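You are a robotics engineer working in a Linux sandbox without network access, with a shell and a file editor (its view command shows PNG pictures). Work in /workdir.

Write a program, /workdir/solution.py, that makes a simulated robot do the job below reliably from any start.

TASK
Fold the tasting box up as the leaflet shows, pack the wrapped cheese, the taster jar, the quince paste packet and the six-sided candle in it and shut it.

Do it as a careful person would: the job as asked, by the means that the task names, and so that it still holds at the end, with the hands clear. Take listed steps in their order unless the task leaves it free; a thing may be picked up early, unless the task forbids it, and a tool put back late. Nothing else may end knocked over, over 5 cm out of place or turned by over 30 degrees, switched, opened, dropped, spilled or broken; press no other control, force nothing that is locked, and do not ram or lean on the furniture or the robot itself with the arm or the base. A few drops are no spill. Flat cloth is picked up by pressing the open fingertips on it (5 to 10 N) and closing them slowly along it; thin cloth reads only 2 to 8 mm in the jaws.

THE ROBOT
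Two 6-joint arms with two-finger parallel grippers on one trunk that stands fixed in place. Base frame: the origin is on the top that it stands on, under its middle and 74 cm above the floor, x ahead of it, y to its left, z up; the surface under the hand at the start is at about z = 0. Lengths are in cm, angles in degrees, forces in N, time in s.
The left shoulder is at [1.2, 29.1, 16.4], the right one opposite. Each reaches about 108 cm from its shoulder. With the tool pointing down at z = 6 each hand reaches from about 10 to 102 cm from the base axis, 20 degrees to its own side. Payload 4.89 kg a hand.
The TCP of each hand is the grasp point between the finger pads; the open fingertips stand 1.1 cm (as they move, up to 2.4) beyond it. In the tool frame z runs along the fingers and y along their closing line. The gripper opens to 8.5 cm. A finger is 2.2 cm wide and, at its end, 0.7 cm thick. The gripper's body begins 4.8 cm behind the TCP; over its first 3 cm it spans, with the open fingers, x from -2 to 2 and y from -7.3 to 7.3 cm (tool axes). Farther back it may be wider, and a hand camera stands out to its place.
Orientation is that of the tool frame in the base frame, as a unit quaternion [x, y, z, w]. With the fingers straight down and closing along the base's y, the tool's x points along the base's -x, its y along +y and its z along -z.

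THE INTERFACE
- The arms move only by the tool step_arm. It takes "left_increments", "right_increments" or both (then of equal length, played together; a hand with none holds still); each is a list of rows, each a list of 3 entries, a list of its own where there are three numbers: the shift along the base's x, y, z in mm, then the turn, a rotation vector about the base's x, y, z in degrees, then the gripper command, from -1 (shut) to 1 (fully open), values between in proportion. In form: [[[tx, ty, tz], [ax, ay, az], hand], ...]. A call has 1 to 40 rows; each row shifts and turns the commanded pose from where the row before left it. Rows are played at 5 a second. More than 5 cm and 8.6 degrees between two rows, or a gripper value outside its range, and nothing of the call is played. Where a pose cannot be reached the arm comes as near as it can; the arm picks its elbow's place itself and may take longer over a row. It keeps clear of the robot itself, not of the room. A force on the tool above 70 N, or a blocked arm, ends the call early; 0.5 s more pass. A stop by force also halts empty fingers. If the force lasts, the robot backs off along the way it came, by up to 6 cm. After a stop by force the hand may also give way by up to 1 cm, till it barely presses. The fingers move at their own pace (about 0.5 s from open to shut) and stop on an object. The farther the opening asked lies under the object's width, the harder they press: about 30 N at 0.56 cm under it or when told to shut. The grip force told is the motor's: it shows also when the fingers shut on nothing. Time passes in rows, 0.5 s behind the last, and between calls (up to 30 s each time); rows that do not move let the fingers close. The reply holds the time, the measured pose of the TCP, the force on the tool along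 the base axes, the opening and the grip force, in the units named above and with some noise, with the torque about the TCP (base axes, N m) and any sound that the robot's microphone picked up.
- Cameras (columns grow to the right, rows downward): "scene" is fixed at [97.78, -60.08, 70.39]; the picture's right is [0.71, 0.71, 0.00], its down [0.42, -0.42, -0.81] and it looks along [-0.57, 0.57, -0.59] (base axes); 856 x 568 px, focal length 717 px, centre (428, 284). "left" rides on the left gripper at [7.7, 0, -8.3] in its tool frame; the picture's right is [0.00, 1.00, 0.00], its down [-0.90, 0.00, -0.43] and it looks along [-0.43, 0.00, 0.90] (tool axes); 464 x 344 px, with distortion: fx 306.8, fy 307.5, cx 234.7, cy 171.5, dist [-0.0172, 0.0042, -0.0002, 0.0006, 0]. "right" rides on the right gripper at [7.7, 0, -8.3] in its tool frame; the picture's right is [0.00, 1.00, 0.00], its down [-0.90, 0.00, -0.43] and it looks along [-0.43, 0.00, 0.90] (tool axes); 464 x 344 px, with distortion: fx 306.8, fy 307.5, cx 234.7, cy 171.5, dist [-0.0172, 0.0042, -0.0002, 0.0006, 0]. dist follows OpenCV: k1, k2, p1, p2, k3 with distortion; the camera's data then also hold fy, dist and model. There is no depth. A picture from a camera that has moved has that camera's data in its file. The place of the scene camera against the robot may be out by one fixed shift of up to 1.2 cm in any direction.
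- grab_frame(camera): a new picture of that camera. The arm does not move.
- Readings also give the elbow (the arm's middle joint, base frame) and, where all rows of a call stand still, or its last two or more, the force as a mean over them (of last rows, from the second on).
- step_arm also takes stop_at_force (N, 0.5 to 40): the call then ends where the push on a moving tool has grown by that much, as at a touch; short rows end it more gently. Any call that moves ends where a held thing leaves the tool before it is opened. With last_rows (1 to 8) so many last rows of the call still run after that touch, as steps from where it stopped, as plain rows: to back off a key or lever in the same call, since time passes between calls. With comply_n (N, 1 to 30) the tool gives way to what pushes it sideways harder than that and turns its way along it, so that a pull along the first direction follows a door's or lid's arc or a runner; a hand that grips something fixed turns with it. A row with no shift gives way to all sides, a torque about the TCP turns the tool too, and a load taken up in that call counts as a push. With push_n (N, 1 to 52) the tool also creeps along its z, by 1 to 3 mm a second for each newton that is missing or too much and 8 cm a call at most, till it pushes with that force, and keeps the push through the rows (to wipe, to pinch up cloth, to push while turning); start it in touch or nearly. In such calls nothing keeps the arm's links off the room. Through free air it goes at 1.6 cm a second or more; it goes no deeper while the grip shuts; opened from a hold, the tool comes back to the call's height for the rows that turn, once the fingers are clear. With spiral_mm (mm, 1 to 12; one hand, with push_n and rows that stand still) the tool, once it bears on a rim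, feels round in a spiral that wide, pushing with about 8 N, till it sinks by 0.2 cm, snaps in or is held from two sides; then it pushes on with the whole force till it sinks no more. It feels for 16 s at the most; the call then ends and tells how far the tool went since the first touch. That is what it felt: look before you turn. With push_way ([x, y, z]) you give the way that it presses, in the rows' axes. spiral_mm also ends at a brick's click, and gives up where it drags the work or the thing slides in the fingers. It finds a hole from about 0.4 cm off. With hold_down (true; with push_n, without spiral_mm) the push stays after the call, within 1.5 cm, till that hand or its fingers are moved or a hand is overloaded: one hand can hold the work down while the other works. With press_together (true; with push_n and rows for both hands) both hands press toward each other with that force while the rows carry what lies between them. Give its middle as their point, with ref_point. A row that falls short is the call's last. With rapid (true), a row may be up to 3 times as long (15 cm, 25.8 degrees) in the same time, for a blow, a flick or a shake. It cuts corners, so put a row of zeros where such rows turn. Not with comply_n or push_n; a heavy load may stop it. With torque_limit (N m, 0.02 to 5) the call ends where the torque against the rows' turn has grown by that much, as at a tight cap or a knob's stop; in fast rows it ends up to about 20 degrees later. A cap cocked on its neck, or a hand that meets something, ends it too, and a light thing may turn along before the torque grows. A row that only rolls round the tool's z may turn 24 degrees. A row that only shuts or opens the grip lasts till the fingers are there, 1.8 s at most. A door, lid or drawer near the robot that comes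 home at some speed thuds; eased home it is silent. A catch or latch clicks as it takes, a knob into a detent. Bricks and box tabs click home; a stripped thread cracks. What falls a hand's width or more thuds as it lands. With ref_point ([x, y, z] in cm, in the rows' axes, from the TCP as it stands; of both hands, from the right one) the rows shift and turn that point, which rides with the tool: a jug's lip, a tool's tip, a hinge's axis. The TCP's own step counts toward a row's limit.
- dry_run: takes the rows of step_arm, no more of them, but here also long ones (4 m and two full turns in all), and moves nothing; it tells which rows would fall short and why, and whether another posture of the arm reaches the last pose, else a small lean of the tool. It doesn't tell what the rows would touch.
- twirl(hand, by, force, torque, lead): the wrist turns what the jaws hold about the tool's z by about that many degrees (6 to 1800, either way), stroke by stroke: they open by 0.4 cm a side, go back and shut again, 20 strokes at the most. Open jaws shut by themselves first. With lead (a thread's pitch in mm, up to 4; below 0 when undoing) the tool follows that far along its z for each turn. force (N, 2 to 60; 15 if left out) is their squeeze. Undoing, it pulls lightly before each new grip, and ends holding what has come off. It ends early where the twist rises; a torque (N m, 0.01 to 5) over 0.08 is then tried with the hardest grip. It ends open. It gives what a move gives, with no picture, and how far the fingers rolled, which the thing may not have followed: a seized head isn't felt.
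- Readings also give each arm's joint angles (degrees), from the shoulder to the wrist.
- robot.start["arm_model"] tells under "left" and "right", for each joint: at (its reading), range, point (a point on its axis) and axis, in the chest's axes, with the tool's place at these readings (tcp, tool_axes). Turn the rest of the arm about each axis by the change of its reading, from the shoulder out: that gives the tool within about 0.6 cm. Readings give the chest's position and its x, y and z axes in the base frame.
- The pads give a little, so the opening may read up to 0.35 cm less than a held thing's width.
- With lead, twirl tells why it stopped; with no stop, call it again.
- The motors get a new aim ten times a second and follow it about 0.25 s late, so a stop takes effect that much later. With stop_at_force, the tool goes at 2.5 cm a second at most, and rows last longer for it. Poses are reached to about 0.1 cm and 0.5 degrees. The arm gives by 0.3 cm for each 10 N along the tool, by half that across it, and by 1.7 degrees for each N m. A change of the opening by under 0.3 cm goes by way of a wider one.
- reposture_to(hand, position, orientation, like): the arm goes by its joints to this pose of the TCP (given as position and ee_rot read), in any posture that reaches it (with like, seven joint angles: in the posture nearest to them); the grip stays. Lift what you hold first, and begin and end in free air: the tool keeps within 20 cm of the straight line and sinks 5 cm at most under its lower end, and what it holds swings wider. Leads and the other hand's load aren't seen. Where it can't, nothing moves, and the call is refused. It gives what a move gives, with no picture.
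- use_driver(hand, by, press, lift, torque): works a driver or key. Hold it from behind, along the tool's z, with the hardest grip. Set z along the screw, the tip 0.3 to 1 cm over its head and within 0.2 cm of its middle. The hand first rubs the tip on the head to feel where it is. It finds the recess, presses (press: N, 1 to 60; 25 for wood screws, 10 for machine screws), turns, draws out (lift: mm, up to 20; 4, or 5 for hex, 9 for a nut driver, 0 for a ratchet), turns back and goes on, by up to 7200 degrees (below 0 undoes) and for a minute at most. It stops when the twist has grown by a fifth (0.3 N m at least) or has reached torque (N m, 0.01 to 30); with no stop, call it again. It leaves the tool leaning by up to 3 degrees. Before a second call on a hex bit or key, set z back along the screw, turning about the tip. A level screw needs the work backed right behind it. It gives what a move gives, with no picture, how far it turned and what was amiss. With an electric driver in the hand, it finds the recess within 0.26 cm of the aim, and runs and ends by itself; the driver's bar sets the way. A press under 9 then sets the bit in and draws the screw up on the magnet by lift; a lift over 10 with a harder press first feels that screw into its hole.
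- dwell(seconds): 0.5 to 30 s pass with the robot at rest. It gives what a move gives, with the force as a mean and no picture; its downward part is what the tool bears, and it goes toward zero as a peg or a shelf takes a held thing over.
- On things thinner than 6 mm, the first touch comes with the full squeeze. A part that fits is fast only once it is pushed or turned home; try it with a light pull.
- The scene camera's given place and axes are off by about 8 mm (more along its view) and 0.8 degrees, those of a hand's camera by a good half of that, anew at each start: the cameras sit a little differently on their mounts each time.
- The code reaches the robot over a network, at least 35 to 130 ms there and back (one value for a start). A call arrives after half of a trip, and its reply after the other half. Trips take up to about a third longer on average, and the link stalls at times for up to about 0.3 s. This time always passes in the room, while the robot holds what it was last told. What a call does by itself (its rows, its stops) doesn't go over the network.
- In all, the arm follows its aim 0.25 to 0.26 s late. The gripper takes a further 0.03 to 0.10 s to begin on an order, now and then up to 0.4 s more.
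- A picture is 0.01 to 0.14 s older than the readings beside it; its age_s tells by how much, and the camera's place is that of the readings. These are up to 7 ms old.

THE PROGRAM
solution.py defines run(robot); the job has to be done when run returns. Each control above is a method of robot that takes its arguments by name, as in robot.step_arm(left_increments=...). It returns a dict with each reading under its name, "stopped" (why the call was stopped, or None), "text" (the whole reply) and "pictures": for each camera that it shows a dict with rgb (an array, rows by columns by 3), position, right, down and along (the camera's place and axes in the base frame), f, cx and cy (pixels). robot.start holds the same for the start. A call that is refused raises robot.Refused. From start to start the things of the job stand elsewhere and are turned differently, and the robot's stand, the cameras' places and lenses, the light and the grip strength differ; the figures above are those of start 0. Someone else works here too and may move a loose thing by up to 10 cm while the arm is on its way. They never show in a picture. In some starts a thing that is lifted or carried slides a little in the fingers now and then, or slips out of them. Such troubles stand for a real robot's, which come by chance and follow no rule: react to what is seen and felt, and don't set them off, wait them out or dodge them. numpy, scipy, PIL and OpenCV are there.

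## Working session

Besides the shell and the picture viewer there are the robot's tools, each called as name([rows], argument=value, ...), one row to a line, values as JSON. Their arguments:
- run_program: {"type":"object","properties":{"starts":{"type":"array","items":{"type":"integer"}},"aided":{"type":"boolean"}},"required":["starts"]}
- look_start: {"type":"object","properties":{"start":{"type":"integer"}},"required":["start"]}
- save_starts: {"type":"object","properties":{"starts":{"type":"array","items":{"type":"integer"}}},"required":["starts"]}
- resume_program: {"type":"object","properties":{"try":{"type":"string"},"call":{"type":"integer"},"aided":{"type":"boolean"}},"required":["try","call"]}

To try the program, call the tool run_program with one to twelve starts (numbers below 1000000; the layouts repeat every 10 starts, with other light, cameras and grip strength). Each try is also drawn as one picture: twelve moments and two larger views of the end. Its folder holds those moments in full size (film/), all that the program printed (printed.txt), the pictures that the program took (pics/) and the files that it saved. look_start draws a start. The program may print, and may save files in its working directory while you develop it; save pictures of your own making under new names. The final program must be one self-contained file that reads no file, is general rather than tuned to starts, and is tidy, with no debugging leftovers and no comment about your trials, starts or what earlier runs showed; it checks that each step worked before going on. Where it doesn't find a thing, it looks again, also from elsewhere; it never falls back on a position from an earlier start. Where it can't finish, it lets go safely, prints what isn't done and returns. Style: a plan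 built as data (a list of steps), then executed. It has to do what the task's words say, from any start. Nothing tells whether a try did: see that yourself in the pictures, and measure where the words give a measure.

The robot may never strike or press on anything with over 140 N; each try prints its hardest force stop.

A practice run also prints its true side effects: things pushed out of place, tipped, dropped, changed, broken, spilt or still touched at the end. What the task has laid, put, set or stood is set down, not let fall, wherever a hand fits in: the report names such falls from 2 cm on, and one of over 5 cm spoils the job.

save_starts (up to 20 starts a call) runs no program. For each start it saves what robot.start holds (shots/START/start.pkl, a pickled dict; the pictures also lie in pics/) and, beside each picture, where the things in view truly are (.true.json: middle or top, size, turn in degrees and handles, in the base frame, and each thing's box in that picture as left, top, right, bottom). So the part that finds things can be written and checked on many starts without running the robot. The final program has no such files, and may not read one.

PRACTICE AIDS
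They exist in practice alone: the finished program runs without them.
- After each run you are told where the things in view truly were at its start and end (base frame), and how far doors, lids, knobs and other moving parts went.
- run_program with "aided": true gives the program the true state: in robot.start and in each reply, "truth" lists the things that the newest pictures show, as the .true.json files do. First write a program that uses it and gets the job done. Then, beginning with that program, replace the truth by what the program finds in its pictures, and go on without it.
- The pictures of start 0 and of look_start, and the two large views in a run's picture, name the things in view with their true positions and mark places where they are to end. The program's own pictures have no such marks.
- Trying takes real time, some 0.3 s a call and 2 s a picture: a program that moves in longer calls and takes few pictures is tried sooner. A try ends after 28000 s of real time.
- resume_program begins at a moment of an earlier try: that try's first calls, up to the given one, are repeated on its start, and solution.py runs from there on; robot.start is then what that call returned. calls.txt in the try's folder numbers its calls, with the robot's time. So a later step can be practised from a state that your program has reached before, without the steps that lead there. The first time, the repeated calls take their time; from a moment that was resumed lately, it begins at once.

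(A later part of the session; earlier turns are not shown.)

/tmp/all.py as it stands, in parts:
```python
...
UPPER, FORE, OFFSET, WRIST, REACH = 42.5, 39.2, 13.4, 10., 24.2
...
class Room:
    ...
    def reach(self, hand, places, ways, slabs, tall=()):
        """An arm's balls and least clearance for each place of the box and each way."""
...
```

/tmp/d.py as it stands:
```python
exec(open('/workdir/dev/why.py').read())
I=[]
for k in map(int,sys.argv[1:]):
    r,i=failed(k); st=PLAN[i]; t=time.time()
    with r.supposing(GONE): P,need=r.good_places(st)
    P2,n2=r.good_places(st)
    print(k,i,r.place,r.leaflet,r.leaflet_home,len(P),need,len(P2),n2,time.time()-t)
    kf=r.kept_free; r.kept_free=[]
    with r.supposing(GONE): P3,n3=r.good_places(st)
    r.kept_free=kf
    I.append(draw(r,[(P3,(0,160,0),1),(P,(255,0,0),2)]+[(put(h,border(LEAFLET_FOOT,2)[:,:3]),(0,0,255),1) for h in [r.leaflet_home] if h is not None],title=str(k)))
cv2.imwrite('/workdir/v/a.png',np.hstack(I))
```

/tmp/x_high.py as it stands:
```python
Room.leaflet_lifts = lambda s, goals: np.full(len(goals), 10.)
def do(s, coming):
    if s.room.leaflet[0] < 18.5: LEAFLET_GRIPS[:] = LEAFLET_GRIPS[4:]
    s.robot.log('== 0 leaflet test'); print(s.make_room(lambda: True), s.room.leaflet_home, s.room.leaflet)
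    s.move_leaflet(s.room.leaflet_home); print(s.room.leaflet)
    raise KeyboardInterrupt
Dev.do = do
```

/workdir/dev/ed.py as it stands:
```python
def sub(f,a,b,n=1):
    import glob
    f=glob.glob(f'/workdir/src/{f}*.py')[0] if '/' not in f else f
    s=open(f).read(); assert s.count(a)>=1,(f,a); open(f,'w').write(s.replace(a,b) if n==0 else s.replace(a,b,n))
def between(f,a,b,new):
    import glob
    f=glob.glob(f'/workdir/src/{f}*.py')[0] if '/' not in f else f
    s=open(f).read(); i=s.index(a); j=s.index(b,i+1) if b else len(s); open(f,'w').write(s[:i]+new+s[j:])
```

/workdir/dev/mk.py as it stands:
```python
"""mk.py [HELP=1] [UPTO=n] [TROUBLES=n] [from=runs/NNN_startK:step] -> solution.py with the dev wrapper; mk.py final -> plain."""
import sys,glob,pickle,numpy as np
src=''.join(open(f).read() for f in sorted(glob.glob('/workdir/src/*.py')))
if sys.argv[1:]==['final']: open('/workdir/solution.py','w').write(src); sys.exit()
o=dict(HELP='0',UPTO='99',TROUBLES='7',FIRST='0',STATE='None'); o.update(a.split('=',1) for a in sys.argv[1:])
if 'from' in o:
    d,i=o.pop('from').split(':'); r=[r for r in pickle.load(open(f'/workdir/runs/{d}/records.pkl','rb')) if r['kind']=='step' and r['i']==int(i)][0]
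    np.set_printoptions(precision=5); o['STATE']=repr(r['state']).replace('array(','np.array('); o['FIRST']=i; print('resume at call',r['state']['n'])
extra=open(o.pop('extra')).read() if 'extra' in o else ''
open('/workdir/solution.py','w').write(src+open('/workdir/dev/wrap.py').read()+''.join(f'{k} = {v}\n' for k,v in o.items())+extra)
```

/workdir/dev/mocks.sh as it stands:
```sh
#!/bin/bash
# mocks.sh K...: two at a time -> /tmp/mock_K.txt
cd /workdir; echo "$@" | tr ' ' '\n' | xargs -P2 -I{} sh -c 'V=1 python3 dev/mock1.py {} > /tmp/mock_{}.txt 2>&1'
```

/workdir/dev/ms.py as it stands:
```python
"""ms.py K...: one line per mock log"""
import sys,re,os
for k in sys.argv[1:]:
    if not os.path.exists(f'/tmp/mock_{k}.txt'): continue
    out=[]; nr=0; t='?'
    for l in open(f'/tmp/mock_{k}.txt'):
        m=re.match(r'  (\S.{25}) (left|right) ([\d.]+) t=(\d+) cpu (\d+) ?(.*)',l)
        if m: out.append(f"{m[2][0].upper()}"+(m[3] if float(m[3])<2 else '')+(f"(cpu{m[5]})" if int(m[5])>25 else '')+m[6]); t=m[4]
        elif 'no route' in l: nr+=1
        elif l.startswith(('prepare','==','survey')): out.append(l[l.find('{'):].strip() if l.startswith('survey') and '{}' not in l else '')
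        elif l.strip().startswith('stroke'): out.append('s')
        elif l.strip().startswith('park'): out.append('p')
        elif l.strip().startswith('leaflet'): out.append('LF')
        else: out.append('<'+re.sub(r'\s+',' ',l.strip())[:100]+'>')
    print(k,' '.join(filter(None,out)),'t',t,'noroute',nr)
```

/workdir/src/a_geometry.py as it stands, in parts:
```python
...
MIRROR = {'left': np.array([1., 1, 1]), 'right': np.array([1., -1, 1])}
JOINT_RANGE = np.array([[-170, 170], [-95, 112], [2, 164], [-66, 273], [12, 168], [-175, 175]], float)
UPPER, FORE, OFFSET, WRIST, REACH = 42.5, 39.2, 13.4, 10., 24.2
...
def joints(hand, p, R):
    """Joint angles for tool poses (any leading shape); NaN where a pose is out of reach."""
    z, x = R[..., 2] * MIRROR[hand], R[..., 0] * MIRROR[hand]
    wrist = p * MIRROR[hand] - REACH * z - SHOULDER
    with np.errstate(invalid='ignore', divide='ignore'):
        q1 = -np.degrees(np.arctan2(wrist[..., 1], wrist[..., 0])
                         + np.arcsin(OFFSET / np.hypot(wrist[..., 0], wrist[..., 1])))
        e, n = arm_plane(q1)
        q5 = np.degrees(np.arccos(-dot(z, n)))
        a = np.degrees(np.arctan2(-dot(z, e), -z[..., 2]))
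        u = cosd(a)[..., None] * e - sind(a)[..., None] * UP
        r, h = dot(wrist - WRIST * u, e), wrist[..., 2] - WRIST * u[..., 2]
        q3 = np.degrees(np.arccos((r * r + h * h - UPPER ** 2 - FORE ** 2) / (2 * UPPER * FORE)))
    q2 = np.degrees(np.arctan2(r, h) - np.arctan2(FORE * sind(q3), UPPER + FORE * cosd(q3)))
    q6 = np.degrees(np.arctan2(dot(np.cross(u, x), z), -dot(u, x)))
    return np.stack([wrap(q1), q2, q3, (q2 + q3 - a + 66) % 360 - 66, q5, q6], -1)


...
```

run_program(starts=[8,5,0], aided=true)

```text
start 8: the program crashed; ended at 4 s after 2 calls; force stops 0; side effects: none; picture: runs/052_start8/film.png
truly, at the start (base frame, cm): tasting box middle [11.6, 24.3, 0.2], turned -179.0 degrees; wrapped cheese middle [0.9, 61.5, 1.4], turned 66.0 degrees; tasting box inside top [11.6, 24.2, 0.3], turned -179.0 degrees; taster jar middle [32.3, 39.2, 1.6], turned -58.0 degrees; quince paste packet middle [20.7, 59.7, 1.2], turned 12.0 degrees; six-sided candle middle [2.9, -24.9, 1.3], turned 41.0 degrees; leaflet middle [39.9, 3.7, 13.3], turned -87.0 degrees; tasting box left back ear middle [23.6, 12.3, 0.2], turned to 0.0 degrees (shut 90.0, open 0.0); tasting box left lid wing middle [22.8, 0.1, 0.2], turned to 0.0 degrees (shut 90.0, open 0.0); tasting box left side middle [23.4, 24.6, 0.2], turned to 0.0 degrees (shut 90.0, open 0.0)
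truly, at the end (base frame, cm): tasting box middle [11.6, 24.3, 0.2], turned -179.0 degrees; wrapped cheese middle [0.9, 61.5, 1.4], turned 66.0 degrees; tasting box inside top [11.6, 24.2, 0.3], turned -179.0 degrees; taster jar middle [32.3, 39.2, 1.6], turned -58.0 degrees; quince paste packet middle [20.7, 59.7, 1.2], turned 12.0 degrees; six-sided candle middle [2.9, -24.9, 1.3], turned 41.0 degrees; leaflet middle [39.9, 3.7, 13.3], turned -87.0 degrees
truly, parts that move: tasting box left back ear turns from 90 (shut) to 0 (open) degrees: 0 at the start, 0 to 0 on the way, 0 at the end; tasting box left lid wing turns from 90 (shut) to 0 (open) degrees: 0 at the start, 0 to 0 on the way, 0 at the end; tasting box left side turns from 90 (shut) to 0 (open) degrees: 0 at the start, 0 to 0 on the way, 0 at the end
Traceback (most recent call last):
  File "solution.py", line 2129, in run
    job.survey()
    ~~~~~~~~~~^^
  File "solution.py", line 2117, in survey
    if not STATE: return Job.survey(s)
                         ~~~~~~~~~~^^^
  File "solution.py", line 1678, in survey
    self.arms.play({hand: [self.above(hand, moved(self.arms.aim[hand], -self.arms.aim[hand].p[2] * UP), (45, 40, 35))] for hand in HANDS})
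    ~~~~~~~~~~~~~~^^^^^^^^^^^^^^^^^^^^^^^^^^^^^^^^^^^^^^^^^^^^^^^^^^^^^^^^^^^^^^^^^^^^^^^^^^^^^^^^^^^^^^^^^^^^^^^^^^^^^^^^^^^^^^^^^^^^^^^^
  File "solution.py", line 263, in play
    self.last = self.robot.step_arm(**part, **options)
                ~~~~~~~~~~~~~~~~~~~^^^^^^^^^^^^^^^^^^^
  File "solution.py", line 2071, in step_arm
    s.log(t, ('STOP ' + r['stopped'][:110]) if r['stopped'] else '', ' '.join(re.findall(r'heard: (.*)', r['text']) + re.findall(r'row \d+: [^;]*; short by [^;)]*', r['text'])))
    ~~~~~^^^^^^^^^^^^^^^^^^^^^^^^^^^^^^^^^^^^^^^^^^^^^^^^^^^^^^^^^^^^^^^^^^^^^^^^^^^^^^^^^^^^^^^^^^^^^^^^^^^^^^^^^^^^^^^^^^^^^^^^^^^^^^^^^^^^^^^^^^^^^^^^^^^^^^^^^^^^^^^^^^^^^^^^
  File "solution.py", line 2043, in log
    def log(s, *a): print(*a, file=s.f, flush=True)
                    ~~~~~^^^^^^^^^^^^^^^^^^^^^^^^^^
TypeError: print() got an unexpected keyword argument 'file'

During handling of the above exception, another exception occurred:

Traceback (most recent call last):
  File "solution.py", line 2133, in run
    except Exception: S.log(traceback.format_exc()); print('EXC')
                      ~~~~~^^^^^^^^^^^^^^^^^^^^^^^^
  File "solution.py", line 2043, in log
    def log(s, *a): print(*a, file=s.f, flush=True)
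                    ~~~~~^^^^^^^^^^^^^^^^^^^^^^^^^^
TypeError: print() got an unexpected keyword argument 'file'

start 5: the program crashed; ended at 4 s after 2 calls; force stops 0; side effects: none; picture: runs/052_start5/film.png
truly, at the start (base frame, cm): tasting box middle [48.5, -5.1, 0.2], turned 3.0 degrees; wrapped cheese middle [56.2, -30.7, 1.4], turned 122.0 degrees; tasting box inside top [48.5, -4.9, 0.3], turned 3.0 degrees; taster jar middle [33.1, -33.2, 1.6], turned -99.0 degrees; quince paste packet middle [25.3, -18.0, 1.2], turned -149.0 degrees; six-sided candle middle [61.3, 30.1, 1.3], turned 149.0 degrees; tasting box right front ear middle [61.0, -16.6, 0.2], turned to -0.0 degrees (shut 90.0, open 0.0); tasting box inner wall middle [49.6, -23.3, 0.2], turned to -0.0 degrees (shut 90.0, open 0.0); tasting box wall top middle [49.4, -20.4, 0.2], turned to -0.0 degrees (shut 90.0, open 0.0); tasting box front wall middle [49.2, -17.4, 0.2], turned to -0.0 degrees (shut 90.0, open 0.0); tasting box right lid wing middle [57.8, 20.0, 0.2], turned to 0.0 degrees (shut 90.0, open 0.0); tasting box lid middle [47.1, 19.0, 0.2], turned to 0.0 degrees (shut 90.0, open 0.0); tasting box right back ear middle [59.6, 7.8, 0.2], turned to 0.0 degrees (shut 90.0, open 0.0); tasting box back wall middle [47.8, 7.2, 0.2], turned to -0.0 degrees (shut 90.0, open 0.0); tasting box right side middle [60.3, -4.4, 0.2], turned to 0.0 degrees (shut 90.0, open 0.0); tasting box lid flap middle [46.4, 30.3, 0.2], turned to 0.0 degrees (shut 90.0, open 0.0)
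truly, at the end (base frame, cm): tasting box middle [48.5, -5.1, 0.2], turned 3.0 degrees; wrapped cheese middle [56.2, -30.7, 1.4], turned 122.0 degrees; tasting box inside top [48.5, -4.9, 0.3], turned 3.0 degrees; taster jar middle [33.1, -33.2, 1.6], turned -99.0 degrees; quince paste packet middle [25.3, -18.0, 1.2], turned -149.0 degrees; six-sided candle middle [61.3, 30.1, 1.3], turned 149.0 degrees
truly, parts that move: tasting box right front ear turns from 90 (shut) to 0 (open) degrees: -0 at the start, -0 to -0 on the way, -0 at the end; tasting box inner wall turns from 90 (shut) to 0 (open) degrees: -0 at the start, -0 to -0 on the way, -0 at the end; tasting box wall top turns from 90 (shut) to 0 (open) degrees: -0 at the start, -0 to -0 on the way, -0 at the end; tasting box front wall turns from 90 (shut) to 0 (open) degrees: -0 at the start, -0 to -0 on the way, -0 at the end; tasting box right lid wing turns from 90 (shut) to 0 (open) degrees: 0 at the start, 0 to 0 on the way, 0 at the end; tasting box lid turns from 90 (shut) to 0 (open) degrees: 0 at the start, 0 to 0 on the way, 0 at the end; tasting box right back ear turns from 90 (shut) to 0 (open) degrees: 0 at the start, 0 to 0 on the way, 0 at the end; tasting box back wall turns from 90 (shut) to 0 (open) degrees: -0 at the start, -0 to -0 on the way, -0 at the end
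Traceback (most recent call last):
  File "solution.py", line 2129, in run
    job.survey()
    ~~~~~~~~~~^^
  File "solution.py", line 2117, in survey
    if not STATE: return Job.survey(s)
                         ~~~~~~~~~~^^^
  File "solution.py", line 1678, in survey
    self.arms.play({hand: [self.above(hand, moved(self.arms.aim[hand], -self.arms.aim[hand].p[2] * UP), (45, 40, 35))] for hand in HANDS})
    ~~~~~~~~~~~~~~^^^^^^^^^^^^^^^^^^^^^^^^^^^^^^^^^^^^^^^^^^^^^^^^^^^^^^^^^^^^^^^^^^^^^^^^^^^^^^^^^^^^^^^^^^^^^^^^^^^^^^^^^^^^^^^^^^^^^^^^
  File "solution.py", line 263, in play
    self.last = self.robot.step_arm(**part, **options)
                ~~~~~~~~~~~~~~~~~~~^^^^^^^^^^^^^^^^^^^
  File "solution.py", line 2071, in step_arm
    s.log(t, ('STOP ' + r['stopped'][:110]) if r['stopped'] else '', ' '.join(re.findall(r'heard: (.*)', r['text']) + re.findall(r'row \d+: [^;]*; short by [^;)]*', r['text'])))
    ~~~~~^^^^^^^^^^^^^^^^^^^^^^^^^^^^^^^^^^^^^^^^^^^^^^^^^^^^^^^^^^^^^^^^^^^^^^^^^^^^^^^^^^^^^^^^^^^^^^^^^^^^^^^^^^^^^^^^^^^^^^^^^^^^^^^^^^^^^^^^^^^^^^^^^^^^^^^^^^^^^^^^^^^^^^^^
  File "solution.py", line 2043, in log
    def log(s, *a): print(*a, file=s.f, flush=True)
                    ~~~~~^^^^^^^^^^^^^^^^^^^^^^^^^^
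TypeError: print() got an unexpected keyword argument 'file'

During handling of the above exception, another exception occurred:

Traceback (most recent call last):
  File "solution.py", line 2133, in run
    except Exception: S.log(traceback.format_exc()); print('EXC')
                      ~~~~~^^^^^^^^^^^^^^^^^^^^^^^^
  File "solution.py", line 2043, in log
    def log(s, *a): print(*a, file=s.f, flush=True)
                    ~~~~~^^^^^^^^^^^^^^^^^^^^^^^^^^
TypeError: print() got an unexpected keyword argument 'file'

start 0: the program crashed; ended at 4 s after 2 calls; force stops 0; side effects: none; picture: runs/052_start0/film.png
truly, at the start (base frame, cm): tasting box middle [50.6, -12.3, 0.2], turned -15.0 degrees; wrapped cheese middle [29.0, -40.2, 1.4], turned 36.0 degrees; tasting box inside top [50.6, -12.2, 0.3], turned -15.0 degrees; taster jar middle [40.3, -36.4, 1.6], turned -117.0 degrees; quince paste packet middle [24.7, -26.8, 1.2], turned -24.0 degrees; six-sided candle middle [31.4, 38.2, 1.3], turned 139.0 degrees; tasting box right lid wing middle [67.3, 8.5, 0.2], turned to 0.0 degrees (shut 90.0, open 0.0); tasting box lid middle [56.8, 11.0, 0.2], turned to 0.0 degrees (shut 90.0, open 0.0); tasting box right back ear middle [65.2, -3.5, 0.2], turned to 0.0 degrees (shut 90.0, open 0.0); tasting box back wall middle [53.8, -0.4, 0.2], turned to -0.0 degrees (shut 90.0, open 0.0); tasting box inner wall middle [45.9, -30.0, 0.2], turned to -0.0 degrees (shut 90.0, open 0.0); tasting box lid flap middle [59.8, 21.9, 0.2], turned to 0.0 degrees (shut 90.0, open 0.0); tasting box wall top middle [46.6, -27.1, 0.2], turned to -0.0 degrees (shut 90.0, open 0.0); tasting box right front ear middle [58.8, -27.2, 0.2], turned to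 -0.0 degrees (shut 90.0, open 0.0); tasting box left lid wing middle [46.5, 14.1, 0.2], turned to 0.0 degrees (shut 90.0, open 0.0); tasting box front wall middle [47.4, -24.2, 0.2], turned to -0.0 degrees (shut 90.0, open 0.0)
truly, at the end (base frame, cm): tasting box middle [50.6, -12.3, 0.2], turned -15.0 degrees; wrapped cheese middle [29.0, -40.2, 1.4], turned 36.0 degrees; tasting box inside top [50.6, -12.2, 0.3], turned -15.0 degrees; taster jar middle [40.3, -36.4, 1.6], turned -117.0 degrees; quince paste packet middle [24.7, -26.8, 1.2], turned -24.0 degrees; six-sided candle middle [31.4, 38.2, 1.3], turned 139.0 degrees; tasting box right lid wing middle [67.3, 8.5, 0.2], turned to 0.0 degrees (shut 90.0, open 0.0)
truly, parts that move: tasting box right lid wing turns from 90 (shut) to 0 (open) degrees: 0 at the start, 0 to 0 on the way, 0 at the end; tasting box lid turns from 90 (shut) to 0 (open) degrees: 0 at the start, 0 to 0 on the way, 0 at the end; tasting box right back ear turns from 90 (shut) to 0 (open) degrees: 0 at the start, 0 to 0 on the way, 0 at the end; tasting box back wall turns from 90 (shut) to 0 (open) degrees: -0 at the start, -0 to -0 on the way, -0 at the end; tasting box inner wall turns from 90 (shut) to 0 (open) degrees: -0 at the start, -0 to -0 on the way, -0 at the end; tasting box lid flap turns from 90 (shut) to 0 (open) degrees: 0 at the start, 0 to 0 on the way, 0 at the end; tasting box wall top turns from 90 (shut) to 0 (open) degrees: -0 at the start, -0 to -0 on the way, -0 at the end; tasting box right front ear turns from 90 (shut) to 0 (open) degrees: -0 at the start, -0 to -0 on the way, -0 at the end
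Traceback (most recent call last):
  File "solution.py", line 2129, in run
    job.survey()
    ~~~~~~~~~~^^
  File "solution.py", line 2117, in survey
    if not STATE: return Job.survey(s)
                         ~~~~~~~~~~^^^
  File "solution.py", line 1678, in survey
    self.arms.play({hand: [self.above(hand, moved(self.arms.aim[hand], -self.arms.aim[hand].p[2] * UP), (45, 40, 35))] for hand in HANDS})
    ~~~~~~~~~~~~~~^^^^^^^^^^^^^^^^^^^^^^^^^^^^^^^^^^^^^^^^^^^^^^^^^^^^^^^^^^^^^^^^^^^^^^^^^^^^^^^^^^^^^^^^^^^^^^^^^^^^^^^^^^^^^^^^^^^^^^^^
  File "solution.py", line 263, in play
    self.last = self.robot.step_arm(**part, **options)
                ~~~~~~~~~~~~~~~~~~~^^^^^^^^^^^^^^^^^^^
  File "solution.py", line 2071, in step_arm
    s.log(t, ('STOP ' + r['stopped'][:110]) if r['stopped'] else '', ' '.join(re.findall(r'heard: (.*)', r['text']) + re.findall(r'row \d+: [^;]*; short by [^;)]*', r['text'])))
    ~~~~~^^^^^^^^^^^^^^^^^^^^^^^^^^^^^^^^^^^^^^^^^^^^^^^^^^^^^^^^^^^^^^^^^^^^^^^^^^^^^^^^^^^^^^^^^^^^^^^^^^^^^^^^^^^^^^^^^^^^^^^^^^^^^^^^^^^^^^^^^^^^^^^^^^^^^^^^^^^^^^^^^^^^^^^^
  File "solution.py", line 2043, in log
    def log(s, *a): print(*a, file=s.f, flush=True)
                    ~~~~~^^^^^^^^^^^^^^^^^^^^^^^^^^
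TypeError: print() got an unexpected keyword argument 'file'

During handling of the above exception, another exception occurred:

Traceback (most recent call last):
  File "solution.py", line 2133, in run
    except Exception: S.log(traceback.format_exc()); print('EXC')
                      ~~~~~^^^^^^^^^^^^^^^^^^^^^^^^
  File "solution.py", line 2043, in log
    def log(s, *a): print(*a, file=s.f, flush=True)
                    ~~~~~^^^^^^^^^^^^^^^^^^^^^^^^^^
TypeError: print() got an unexpected keyword argument 'file'
```

```bash
cd /workdir; sed -i 's/def log(s, \*a): print(/def log(s, *a): say(/' dev/wrap.py; python3 dev/mk.py extra=/tmp/x_high.py
```

```text
(no output)
```

run_program(starts=[8,5,0], aided=true)

```text
start 8: the program ran to its end; ended at 174 s after 69 calls; force stops 0; side effects: none; picture: runs/053_start8/film.png
truly, at the start (base frame, cm): tasting box middle [11.6, 24.3, 0.2], turned -179.0 degrees; wrapped cheese middle [0.9, 61.5, 1.4], turned 66.0 degrees; tasting box inside top [11.6, 24.2, 0.3], turned -179.0 degrees; taster jar middle [32.3, 39.2, 1.6], turned -58.0 degrees; quince paste packet middle [20.7, 59.7, 1.2], turned 12.0 degrees; six-sided candle middle [2.9, -24.9, 1.3], turned 41.0 degrees; leaflet middle [39.9, 3.7, 13.3], turned -87.0 degrees; tasting box left back ear middle [23.6, 12.3, 0.2], turned to 0.0 degrees (shut 90.0, open 0.0); tasting box left lid wing middle [22.8, 0.1, 0.2], turned to 0.0 degrees (shut 90.0, open 0.0); tasting box left side middle [23.4, 24.6, 0.2], turned to 0.0 degrees (shut 90.0, open 0.0)
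truly, at the end (base frame, cm): tasting box middle [11.6, 24.3, 0.2], turned -179.0 degrees; wrapped cheese middle [0.9, 61.5, 1.4], turned 66.0 degrees; tasting box inside top [11.6, 24.2, 0.3], turned -179.0 degrees; taster jar middle [32.3, 39.2, 1.6], turned -58.0 degrees; quince paste packet middle [20.7, 59.7, 1.2], turned 12.0 degrees; six-sided candle middle [2.9, -24.9, 1.3], turned 41.0 degrees; tasting box lid flap middle [12.2, -11.1, 0.2], turned to 0.0 degrees (shut 90.0, open 0.0); tasting box right lid wing middle [1.3, -0.3, 0.2], turned to 0.0 degrees (shut 90.0, open 0.0); tasting box lid middle [12.0, 0.2, 0.2], turned to 0.0 degrees (shut 90.0, open 0.0); tasting box left lid wing middle [22.8, 0.1, 0.2], turned to 0.0 degrees (shut 90.0, open 0.0); tasting box back wall middle [11.8, 12.0, 0.2], turned to -0.0 degrees (shut 90.0, open 0.0); tasting box right back ear middle [0.0, 11.9, 0.2], turned to 0.0 degrees (shut 90.0, open 0.0); leaflet middle [39.9, 4.7, 13.3], turned -89.0 degrees; tasting box left back ear middle [23.6, 12.3, 0.2], turned to 0.0 degrees (shut 90.0, open 0.0)
truly, parts that move: tasting box left back ear turns from 90 (shut) to 0 (open) degrees: 0 at the start, 0 to 0 on the way, 0 at the end; tasting box left lid wing turns from 90 (shut) to 0 (open) degrees: 0 at the start, 0 to 0 on the way, 0 at the end; tasting box left side turns from 90 (shut) to 0 (open) degrees: 0 at the start, 0 to 0 on the way, 0 at the end; tasting box right side turns from 90 (shut) to 0 (open) degrees: 0 at the start, 0 to 0 on the way, 0 at the end; tasting box right front ear turns from 90 (shut) to 0 (open) degrees: -0 at the start, -0 to -0 on the way, -0 at the end; tasting box front wall turns from 90 (shut) to 0 (open) degrees: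 -0 at the start, -0 to -0 on the way, -0 at the end; tasting box wall top turns from 90 (shut) to 0 (open) degrees: -0 at the start, -0 to -0 on the way, -0 at the end; tasting box right back ear turns from 90 (shut) to 0 (open) degrees: 0 at the start, 0 to 0 on the way, 0 at the end
True [ 40.19   4.09 272.  ] [ 52.69  54.59 273.  ]
[ 40.19   5.09 271.  ]
left 18 clock 173.5

start 5: the program ran to its end; ended at 94 s after 44 calls; force stops 0; side effects: none; picture: runs/053_start5/film.png
truly, at the start (base frame, cm): tasting box middle [48.5, -5.1, 0.2], turned 3.0 degrees; wrapped cheese middle [56.2, -30.7, 1.4], turned 122.0 degrees; tasting box inside top [48.5, -4.9, 0.3], turned 3.0 degrees; taster jar middle [33.1, -33.2, 1.6], turned -99.0 degrees; quince paste packet middle [25.3, -18.0, 1.2], turned -149.0 degrees; six-sided candle middle [61.3, 30.1, 1.3], turned 149.0 degrees; tasting box right front ear middle [61.0, -16.6, 0.2], turned to -0.0 degrees (shut 90.0, open 0.0); tasting box inner wall middle [49.6, -23.3, 0.2], turned to -0.0 degrees (shut 90.0, open 0.0); tasting box wall top middle [49.4, -20.4, 0.2], turned to -0.0 degrees (shut 90.0, open 0.0); tasting box front wall middle [49.2, -17.4, 0.2], turned to -0.0 degrees (shut 90.0, open 0.0); tasting box right lid wing middle [57.8, 20.0, 0.2], turned to 0.0 degrees (shut 90.0, open 0.0); tasting box lid middle [47.1, 19.0, 0.2], turned to 0.0 degrees (shut 90.0, open 0.0); tasting box right back ear middle [59.6, 7.8, 0.2], turned to 0.0 degrees (shut 90.0, open 0.0); tasting box back wall middle [47.8, 7.2, 0.2], turned to -0.0 degrees (shut 90.0, open 0.0); tasting box right side middle [60.3, -4.4, 0.2], turned to 0.0 degrees (shut 90.0, open 0.0); tasting box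 lid flap middle [46.4, 30.3, 0.2], turned to 0.0 degrees (shut 90.0, open 0.0)
truly, at the end (base frame, cm): tasting box middle [48.5, -5.1, 0.2], turned 3.0 degrees; wrapped cheese middle [56.2, -30.7, 1.4], turned 122.0 degrees; tasting box inside top [48.5, -4.9, 0.3], turned 3.0 degrees; taster jar middle [33.1, -33.2, 1.6], turned -99.0 degrees; quince paste packet middle [25.3, -18.0, 1.2], turned -149.0 degrees; six-sided candle middle [61.3, 30.1, 1.3], turned 149.0 degrees; tasting box right front ear middle [61.0, -16.6, 0.2], turned to -0.0 degrees (shut 90.0, open 0.0); tasting box right side middle [60.3, -4.4, 0.2], turned to 0.0 degrees (shut 90.0, open 0.0); tasting box front wall middle [49.2, -17.4, 0.2], turned to -0.0 degrees (shut 90.0, open 0.0); tasting box wall top middle [49.4, -20.4, 0.2], turned to -0.0 degrees (shut 90.0, open 0.0); tasting box inner wall middle [49.6, -23.3, 0.2], turned to -0.0 degrees (shut 90.0, open 0.0); leaflet middle [18.3, 14.0, 13.3], turned 87.0 degrees; tasting box right back ear middle [59.6, 7.8, 0.2], turned to 0.0 degrees (shut 90.0, open 0.0); tasting box left front ear middle [37.5, -18.1, 0.2], turned to -0.0 degrees (shut 90.0, open 0.0); tasting box back wall middle [47.8, 7.2, 0.2], turned to -0.0 degrees (shut 90.0, open 0.0); tasting box left side middle [36.7, -5.8, 0.2], turned to 0.0 degrees (shut 90.0, open 0.0)
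truly, parts that move: tasting box right front ear turns from 90 (shut) to 0 (open) degrees: -0 at the start, -0 to -0 on the way, -0 at the end; tasting box inner wall turns from 90 (shut) to 0 (open) degrees: -0 at the start, -0 to -0 on the way, -0 at the end; tasting box wall top turns from 90 (shut) to 0 (open) degrees: -0 at the start, -0 to -0 on the way, -0 at the end; tasting box front wall turns from 90 (shut) to 0 (open) degrees: -0 at the start, -0 to -0 on the way, -0 at the end; tasting box right lid wing turns from 90 (shut) to 0 (open) degrees: 0 at the start, 0 to 0 on the way, 0 at the end; tasting box lid turns from 90 (shut) to 0 (open) degrees: 0 at the start, 0 to 0 on the way, 0 at the end; tasting box right back ear turns from 90 (shut) to 0 (open) degrees: 0 at the start, 0 to 0 on the way, 0 at the end; tasting box back wall turns from 90 (shut) to 0 (open) degrees: -0 at the start, -0 to -0 on the way, -0 at the end
True [18.3 13.8 87. ] [18.3 13.8 87. ]
[18.3 14.3 88. ]
left 18 clock 91.4

start 0: the program ran to its end; ended at 98 s after 45 calls; force stops 0; side effects: none; picture: runs/053_start0/film.png
truly, at the start (base frame, cm): tasting box middle [50.6, -12.3, 0.2], turned -15.0 degrees; wrapped cheese middle [29.0, -40.2, 1.4], turned 36.0 degrees; tasting box inside top [50.6, -12.2, 0.3], turned -15.0 degrees; taster jar middle [40.3, -36.4, 1.6], turned -117.0 degrees; quince paste packet middle [24.7, -26.8, 1.2], turned -24.0 degrees; six-sided candle middle [31.4, 38.2, 1.3], turned 139.0 degrees; tasting box right lid wing middle [67.3, 8.5, 0.2], turned to 0.0 degrees (shut 90.0, open 0.0); tasting box lid middle [56.8, 11.0, 0.2], turned to 0.0 degrees (shut 90.0, open 0.0); tasting box right back ear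 middle [65.2, -3.5, 0.2], turned to 0.0 degrees (shut 90.0, open 0.0); tasting box back wall middle [53.8, -0.4, 0.2], turned to -0.0 degrees (shut 90.0, open 0.0); tasting box inner wall middle [45.9, -30.0, 0.2], turned to -0.0 degrees (shut 90.0, open 0.0); tasting box lid flap middle [59.8, 21.9, 0.2], turned to 0.0 degrees (shut 90.0, open 0.0); tasting box wall top middle [46.6, -27.1, 0.2], turned to -0.0 degrees (shut 90.0, open 0.0); tasting box right front ear middle [58.8, -27.2, 0.2], turned to -0.0 degrees (shut 90.0, open 0.0); tasting box left lid wing middle [46.5, 14.1, 0.2], turned to 0.0 degrees (shut 90.0, open 0.0); tasting box front wall middle [47.4, -24.2, 0.2], turned to -0.0 degrees (shut 90.0, open 0.0)
truly, at the end (base frame, cm): tasting box middle [50.6, -12.3, 0.2], turned -15.0 degrees; wrapped cheese middle [29.0, -40.2, 1.4], turned 36.0 degrees; tasting box inside top [50.6, -12.2, 0.3], turned -15.0 degrees; taster jar middle [40.3, -36.4, 1.6], turned -117.0 degrees; quince paste packet middle [24.7, -26.8, 1.2], turned -24.0 degrees; six-sided candle middle [31.4, 38.2, 1.3], turned 139.0 degrees; tasting box right side middle [62.0, -15.4, 0.2], turned to -0.0 degrees (shut 90.0, open 0.0); tasting box right back ear middle [65.2, -3.5, 0.2], turned to 0.0 degrees (shut 90.0, open 0.0); tasting box right front ear middle [58.8, -27.2, 0.2], turned to -0.0 degrees (shut 90.0, open 0.0); tasting box back wall middle [53.8, -0.4, 0.2], turned to -0.0 degrees (shut 90.0, open 0.0); tasting box front wall middle [47.4, -24.2, 0.2], turned to -0.0 degrees (shut 90.0, open 0.0); leaflet middle [17.6, 1.6, 13.3], turned 89.0 degrees; tasting box wall top middle [46.6, -27.1, 0.2], turned to -0.0 degrees (shut 90.0, open 0.0); tasting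 box left side middle [39.2, -9.3, 0.2], turned to 0.0 degrees (shut 90.0, open 0.0); tasting box inner wall middle [45.9, -30.0, 0.2], turned to -0.0 degrees (shut 90.0, open 0.0); tasting box right lid wing middle [67.3, 8.5, 0.2], turned to 0.0 degrees (shut 90.0, open 0.0)
truly, parts that move: tasting box right lid wing turns from 90 (shut) to 0 (open) degrees: 0 at the start, 0 to 0 on the way, 0 at the end; tasting box lid turns from 90 (shut) to 0 (open) degrees: 0 at the start, 0 to 0 on the way, 0 at the end; tasting box right back ear turns from 90 (shut) to 0 (open) degrees: 0 at the start, 0 to 0 on the way, 0 at the end; tasting box back wall turns from 90 (shut) to 0 (open) degrees: -0 at the start, -0 to -0 on the way, -0 at the end; tasting box inner wall turns from 90 (shut) to 0 (open) degrees: -0 at the start, -0 to -0 on the way, -0 at the end; tasting box lid flap turns from 90 (shut) to 0 (open) degrees: 0 at the start, 0 to 0 on the way, 0 at the end; tasting box wall top turns from 90 (shut) to 0 (open) degrees: -0 at the start, -0 to -0 on the way, -0 at the end; tasting box right front ear turns from 90 (shut) to 0 (open) degrees: -0 at the start, -0 to -0 on the way, -0 at the end
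True [17.27  1.23 89.  ] [17.77  1.73 90.  ]
[17.27  1.23 89.  ]
left 18 clock 98.1
```

```bash
cd /workdir; sed -n '/== 0/,$p' runs/053_start8/log.txt | cut -c1-200; python3 dev/ms.py 0 1 2 3 4 5 6 7 8 9 25 31 38 60 61 65 68; pgrep -fa mock1
```

```text
== 0 leaflet test
37 88s travel<bring L25 tip(-13.14,21.02,44.73) w8.51 F(-0,1,-0) |   
   LEAFLET True (40.2,3.6,273.0)
39 95s travel<bring L17 tip(-32.18,21.29,30.91) w8.51 F(-0,0,0) | at=(11.6,24.3,-178.8)  
40 96s drag<move_leaflet L6 tip(-32.17,21.07,23.69) w8.51 F(0,0,-0) |   
41 99s drag<move_leaflet L5 tip(-31.53,21.10,22.56) w0.26 F(-1,-0,0) | leaflet=(40.3,3.7,13.3,-87.0)  
42 107s drag<move_leaflet L40 tip(-36.56,1.81,32.57) w0.26 F(1,0,-3) | leaflet=(45.1,23.1,23.3,-87.0)tilt1  
43 116s drag<move_leaflet L40 tip(-43.50,-25.05,32.55) w0.26 F(-0,0,-2) | at=(11.6,24.3,-179.0) leaflet=(51.5,50.0,23.3,-87.0)tilt1  
44 120s drag<move_leaflet L18 tip(-44.49,-29.06,22.63) w0.26 F(-1,-0,-2) | leaflet=(52.4,54.0,13.3,-87.0)  
45 122s drag<move_leaflet L3 tip(-45.14,-29.06,23.77) w8.51 F(0,1,-0) |   
46 123s back_off<move_leaflet L5 tip(-45.06,-29.13,30.52) w8.51 F(0,0,-0) |   
50 128s travel<bring L21 tip(-26.23,-28.79,45.10) w8.51 F(-0,1,-0) |   
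   LEAFLET True (52.7,54.6,273.0)
   PRINT True [ 40.19   4.09 272.  ] [ 52.69  54.59 273.  ]
55 132s travel<bring L3 tip(-26.58,-28.99,45.00) w8.51 F(-0,1,-1) |   
   LEAFLET True (52.7,53.6,274.0)
57 139s travel<bring L21 tip(-45.79,-28.68,30.74) w8.51 F(-1,-0,1) |   
58 141s drag<move_leaflet L6 tip(-45.61,-28.73,23.83) w8.51 F(1,0,0) |   
59 143s drag<move_leaflet L5 tip(-44.91,-28.73,22.73) w0.31 F(-0,1,-0) | leaflet=(52.6,54.0,13.3,-86.0)  
60 152s drag<move_leaflet L40 tip(-39.59,-9.80,32.65) w0.28 F(-1,-0,-3) | leaflet=(47.7,35.0,23.2,-87.0)  
61 160s drag<move_leaflet L40 tip(-32.32,16.65,32.68) w0.28 F(-1,-1,-2) | at=(11.6,24.3,-178.8) leaflet=(41.0,8.6,23.2,-88.0)  
62 164s drag<move_leaflet L18 tip(-31.22,20.50,22.72) w0.28 F(-1,-1,-2) | leaflet=(39.9,4.7,13.3,-89.0)  
63 166s drag<move_leaflet L3 tip(-31.87,20.49,23.86) w8.50 F(-1,-1,-0) |   
64 168s back_off<move_leaflet L5 tip(-31.88,20.44,30.76) w8.50 F(1,0,0) |   
68 174s travel<bring L24 tip(-13.29,20.95,44.92) w8.50 F(-1,1,0) | at=(11.6,24.3,-179.0)  
   LEAFLET True (40.2,5.1,271.0)
   PRINT [ 40.19   5.09 271.  ]
LEFT 18
   PRINT left 18 clock 173.5
0 R L R s R R s R1.7 s R L s R p s R L s L p R R R R s L0.9(cpu37) s L1.0{'room left': -0.1} <left 0 calls 385> t 1054 noroute 2
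1 p s s L R s L1.8 s R R R L s L L L s R L LF p L R R LF p L L s L LF <left 0 calls 416> t 1111 noroute 1
2 L s R R R L L L R s L L L L p R R R R L s L <left 0 calls 332> t 915 noroute 2
3 R p s L R p s R R s R L s L L R p s L L L L L L s L{'room right': -0.2} s L <left 0 calls 383> t 1069 noroute 3
4 L s R R R1.7 R s R1.5 L L p s L R L L L L p L L L s L <left 0 calls 347> t 950 noroute 1
5 R L R R R R1.9 p s R L R s R L R L L L L s L1.0(cpu52) LF s L(cpu27) LF <left 0 calls 364> t 966 noroute 4
6 L s L R R R p R L p s L1.7 L L L L L L R R L s L <left 0 calls 337> t 891 noroute 0
7 R p s L R s R L R L L s L L L L L p L L p L L s L <left 0 calls 355> t 943 noroute 3
8 LF s s L L s L L L s L R R s R R R R p L L p L L R s L LF <left 0 calls 387> t 1083 noroute 3
9 R L R s R R p R p s R1.0{'arms': 0.2} L s L R L L R R R R s L1.0(cpu58) s L1.0 <left 0 calls 362> t 1020 noroute 2
25 R1.8 L R s R1.0 R R1.7 p s R1.0{'arms': -0.1} s L L R L s L R R R R LF s L(cpu71) <shut the box: there is no room for it> <TROUBLE Stop()> <left 1 calls 340> t 959 noroute 3
31 s L R s R R R p s R L L L L L L <HIGH> LF p L <HIGH> LF p L LF p L L s L L LF <left 0 calls 403> t 1096 noroute 2
38 LF p p s s s s s s L1.0 L s L{'room right': -99.0} <tuck in the left front ear: there is no way for the arms> <TROUBLE Stop()> <left 15 calls 159> t 464 noroute 7
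60 {'room right': -3.7} s L R p s L s R L L{'arms': -0.0} L s L1.6 L L s R L p L LF p L p L LF p L s L <shut the box: there is no room for it> <TROUBLE Stop()> <left 1 calls 404> t 1128 noroute 1
61 R1.8 L R s R1.8 R s R s R s L L R L s L R R R LF p R s L s L1.0 LF <left 0 calls 382> t 985 noroute 2
65 {'room left': -0.2} R L R p s L R1.4 p s R1.2 s R s L L R s L R R R R R LF s L(cpu75) s L1.0 LF <left 0 calls 403> t 1094 noroute 1
68 <HIGH> LF s s s s s L L L L L L R R R L1.6 L R p R L R L s R s R1.2 <HIGH> LF <left 0 calls 388> t 1080 noroute 10
```

```bash
cd /workdir; grep -h "leaflet\|park" /tmp/mock_1.txt; echo; tail -12 /tmp/mock_38.txt | cut -c1-330; echo; grep -h "leaflet\|stroke" /tmp/mock_{60,25}.txt; python3 /tmp/d.py 1 38 60 25
```

```text
     park candle [ 39.9  36.2 111. ] -> [ 33.  57. 270.]
     leaflet [16.2 -2.5 92. ] -> [16.2  2.5 92. ]
     park cheese [  42.9  -44.1 -136. ] -> [ 36. -54.   0.]
     leaflet [16.2  2.5 92. ] -> [ 20.2 -12.5  92. ]
     park candle [ 33.  57. 270.] -> [45. 57.  0.]
     leaflet [ 20.2 -12.5  92. ] -> [16.2 -2.5 92. ]

     stroke [  42.7   59.2 -179.1] -> [  42.7   56.2 -179.1] goal [  42.7   56.2 -179.1]
       no route right [ 55.5   nan   nan   nan  73.2 -31.6] [ 55.5   nan   nan   nan  73.2 -31.6] other [-65.7 -16.4 126.2 113.7  81.8 -64.5] [36.4 68.3 20.6] [45.8 52.   9.4] [-99.] -> [45.8 52.  19.4] [-99.] [-99.] 0.0
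  tuck in the right front ea left 3.4 t=464 cpu 7 {'room right': -99.0}
       no route right [ 55.5   nan   nan   nan  73.2 -31.6] [  58.8   69.    27.8  122.9   74.6 -118.6] other [-65.7 -16.4 126.2 113.7  81.8 -64.5] [36.4 68.3 20.6] [45.8 52.   9.4] [-99.] -> [39.8 51.9 10.4] [4.6] [4.6] 0.0
       no route right [ 55.5   nan   nan   nan  73.2 -31.6] [  58.8   69.    27.8  122.9   74.6 -118.6] other [-36.   16.6  86.7  91.8  98.  145.7] [56.7 66.4 22.6] [45.8 52.   9.4] [-99.] -> [39.8 51.9 10.4] [4.6] [4.6] 0.0
       no route right [ 55.5   nan   nan   nan  73.2 -31.6] [  58.8   69.    27.8  122.9   74.6 -118.6] other [-36.   16.6  86.7  91.8  98.  145.7] [56.7 66.4 22.6] [45.8 52.   9.4] [-99.] -> [39.8 51.9 10.4] [4.6] [4.6] 0.0
       no route right [ 55.5   nan   nan   nan  73.2 -31.6] [  58.8   69.    27.8  122.9   74.6 -118.6] other [-36.   16.6  86.7  91.8  98.  145.7] [56.7 66.4 22.6] [45.8 52.   9.4] [-99.] -> [39.8 51.9 10.4] [4.6] [4.6] 0.0
       no route right [ 55.5   nan   nan   nan  73.2 -31.6] [  58.8   69.    27.8  122.9   74.6 -118.6] other [-36.   16.6  86.7  91.8  98.  145.7] [56.7 66.4 22.6] [45.8 52.   9.4] [-99.] -> [39.8 51.9 10.4] [4.6] [4.6] 0.0
       no route right [ 55.5   nan   nan   nan  73.2 -31.6] [  58.8   69.    27.8  122.9   74.6 -118.6] other [-36.   16.6  86.7  91.8  98.  145.7] [56.7 66.4 22.6] [45.8 52.   9.4] [-99.] -> [39.8 51.9 10.4] [4.6] [4.6] 0.0
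tuck in the left front ear: there is no way for the arms
TROUBLE Stop() 
left 15 calls 159

     stroke [ 46.3 -20.1  -7.2] -> [ 46.3 -14.1  -7.2] goal [ 46.3 -14.1  -7.2]
     stroke [ 46.3 -14.1  -7.2] -> [54.3  9.9 52.8] goal [54.3  9.9 52.8]
     stroke [54.3  9.9 52.8] -> [44.3 12.9 30.3] goal [44.3 12.9 30.3]
     stroke [44.3 12.9 30.3] -> [ 42.3   6.9 -14.7] goal [ 42.3   6.9 -14.7]
     stroke [ 42.3   6.9 -14.7] -> [42.3  0.9 -7.2] goal [42.3  0.9 -7.2]
     leaflet [15.9 -8.4 90.1] -> [15.9  1.6 90.1]
     leaflet [15.9  1.6 90.1] -> [15.9 -8.4 90.1]
     stroke [42.3  0.9 -7.2] -> [38.3  3.9 -7.2] goal [38.3  3.9 -7.2]
     stroke [ 48.3 -15.6  11.4] -> [ 50.3 -12.6  18.9] goal [ 50.3 -12.6  18.9]
     stroke [ 50.3 -12.6  18.9] -> [ 42.3   2.4 -41.1] goal [ 42.3   2.4 -41.1]
     stroke [ 42.3   2.4 -41.1] -> [ 42.3 -21.6 -18.6] goal [ 42.3 -21.6 -18.6]
     stroke [ 42.3 -21.6 -18.6] -> [ 40.3 -21.6   3.9] goal [ 40.3 -21.6   3.9]
     leaflet [14.9  3.  88.2] -> [14.9 -2.  88.2]
     stroke [ 40.3 -21.6   3.9] -> [36.3 -0.6 -3.6] goal [36.3 -0.6 -3.6]Traceback (most recent call last):
  File "/tmp/d.py", line 4, in <module>
    r,i=failed(k); st=PLAN[i]; t=time.time()
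                      ~~~~^^^
IndexError: list index out of range
```

```bash
cd /workdir; cat > /tmp/p.py <<'EOF'
exec(open('/workdir/dev/ed.py').read())
sub('a_','''        q3 = np.degrees(np.arccos((r * r + h * h - UPPER ** 2 - FORE ** 2) / (2 * UPPER * FORE)))
''','''    q3 = np.degrees(np.arccos(np.clip((r * r + h * h - UPPER ** 2 - FORE ** 2) / (2 * UPPER * FORE), -1, 1)))
''')
sub('a_','[2, 164]','[15, 164]')
sub('a_','"""Joint angles for tool poses (any leading shape); NaN where a pose is out of reach."""','"""Joint angles for tool poses (any leading shape); out of reach the elbow is straight, or they are NaN."""')
EOF
python3 /tmp/p.py; timeout 500 python3 /tmp/d.py 60 25
```

```text
60 17 [38.3  3.9 -7.2] [15.9 -8.4 90.1] [15.9 -8.4 90.1] 802 2.1 0 0.8999999999999999 21.232544660568237Traceback (most recent call last):
  File "/tmp/d.py", line 8, in <module>
    kf=r.kept_free; r.kept_free=[]
       ^^^^^^^^^^^
AttributeError: 'Room' object has no attribute 'kept_free'
```

View /workdir/v/a.png

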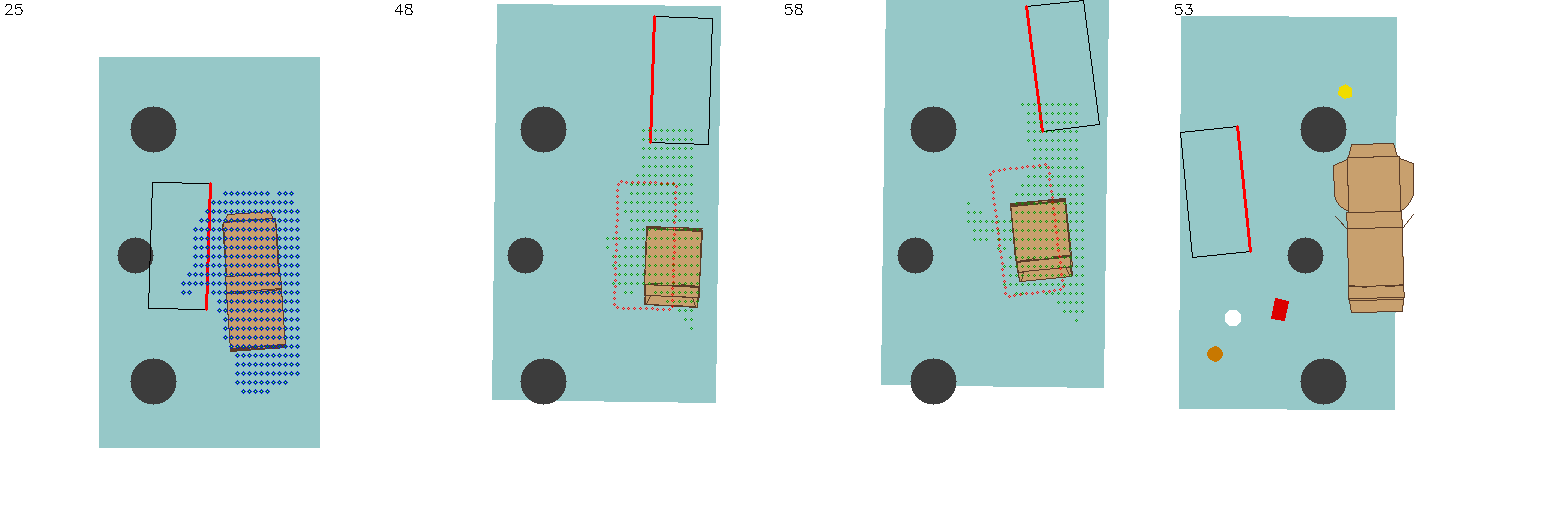

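```bash
cd /workdir
NT=0 timeout 400 bash dev/mocks.sh 38 6; python3 dev/ms.py 38 6; python3 dev/mk.py; rm -rf /tmp/snap; mkdir /tmp/snap; cp -r src /tmp/snap/; (NT=1 bash dev/mocks.sh $(seq 10 69) > /dev/null 2>&1 &)
```

```text
38 <HIGH> LF s s s s L L s L L L L R R R R R R p R L p R L s R LF s R1.9 LF <left 0 calls 405> t 1138 noroute 6
6 L s L R R R p R L p s L1.7 L L L L L L R R L s L <left 0 calls 337> t 891 noroute 0
```

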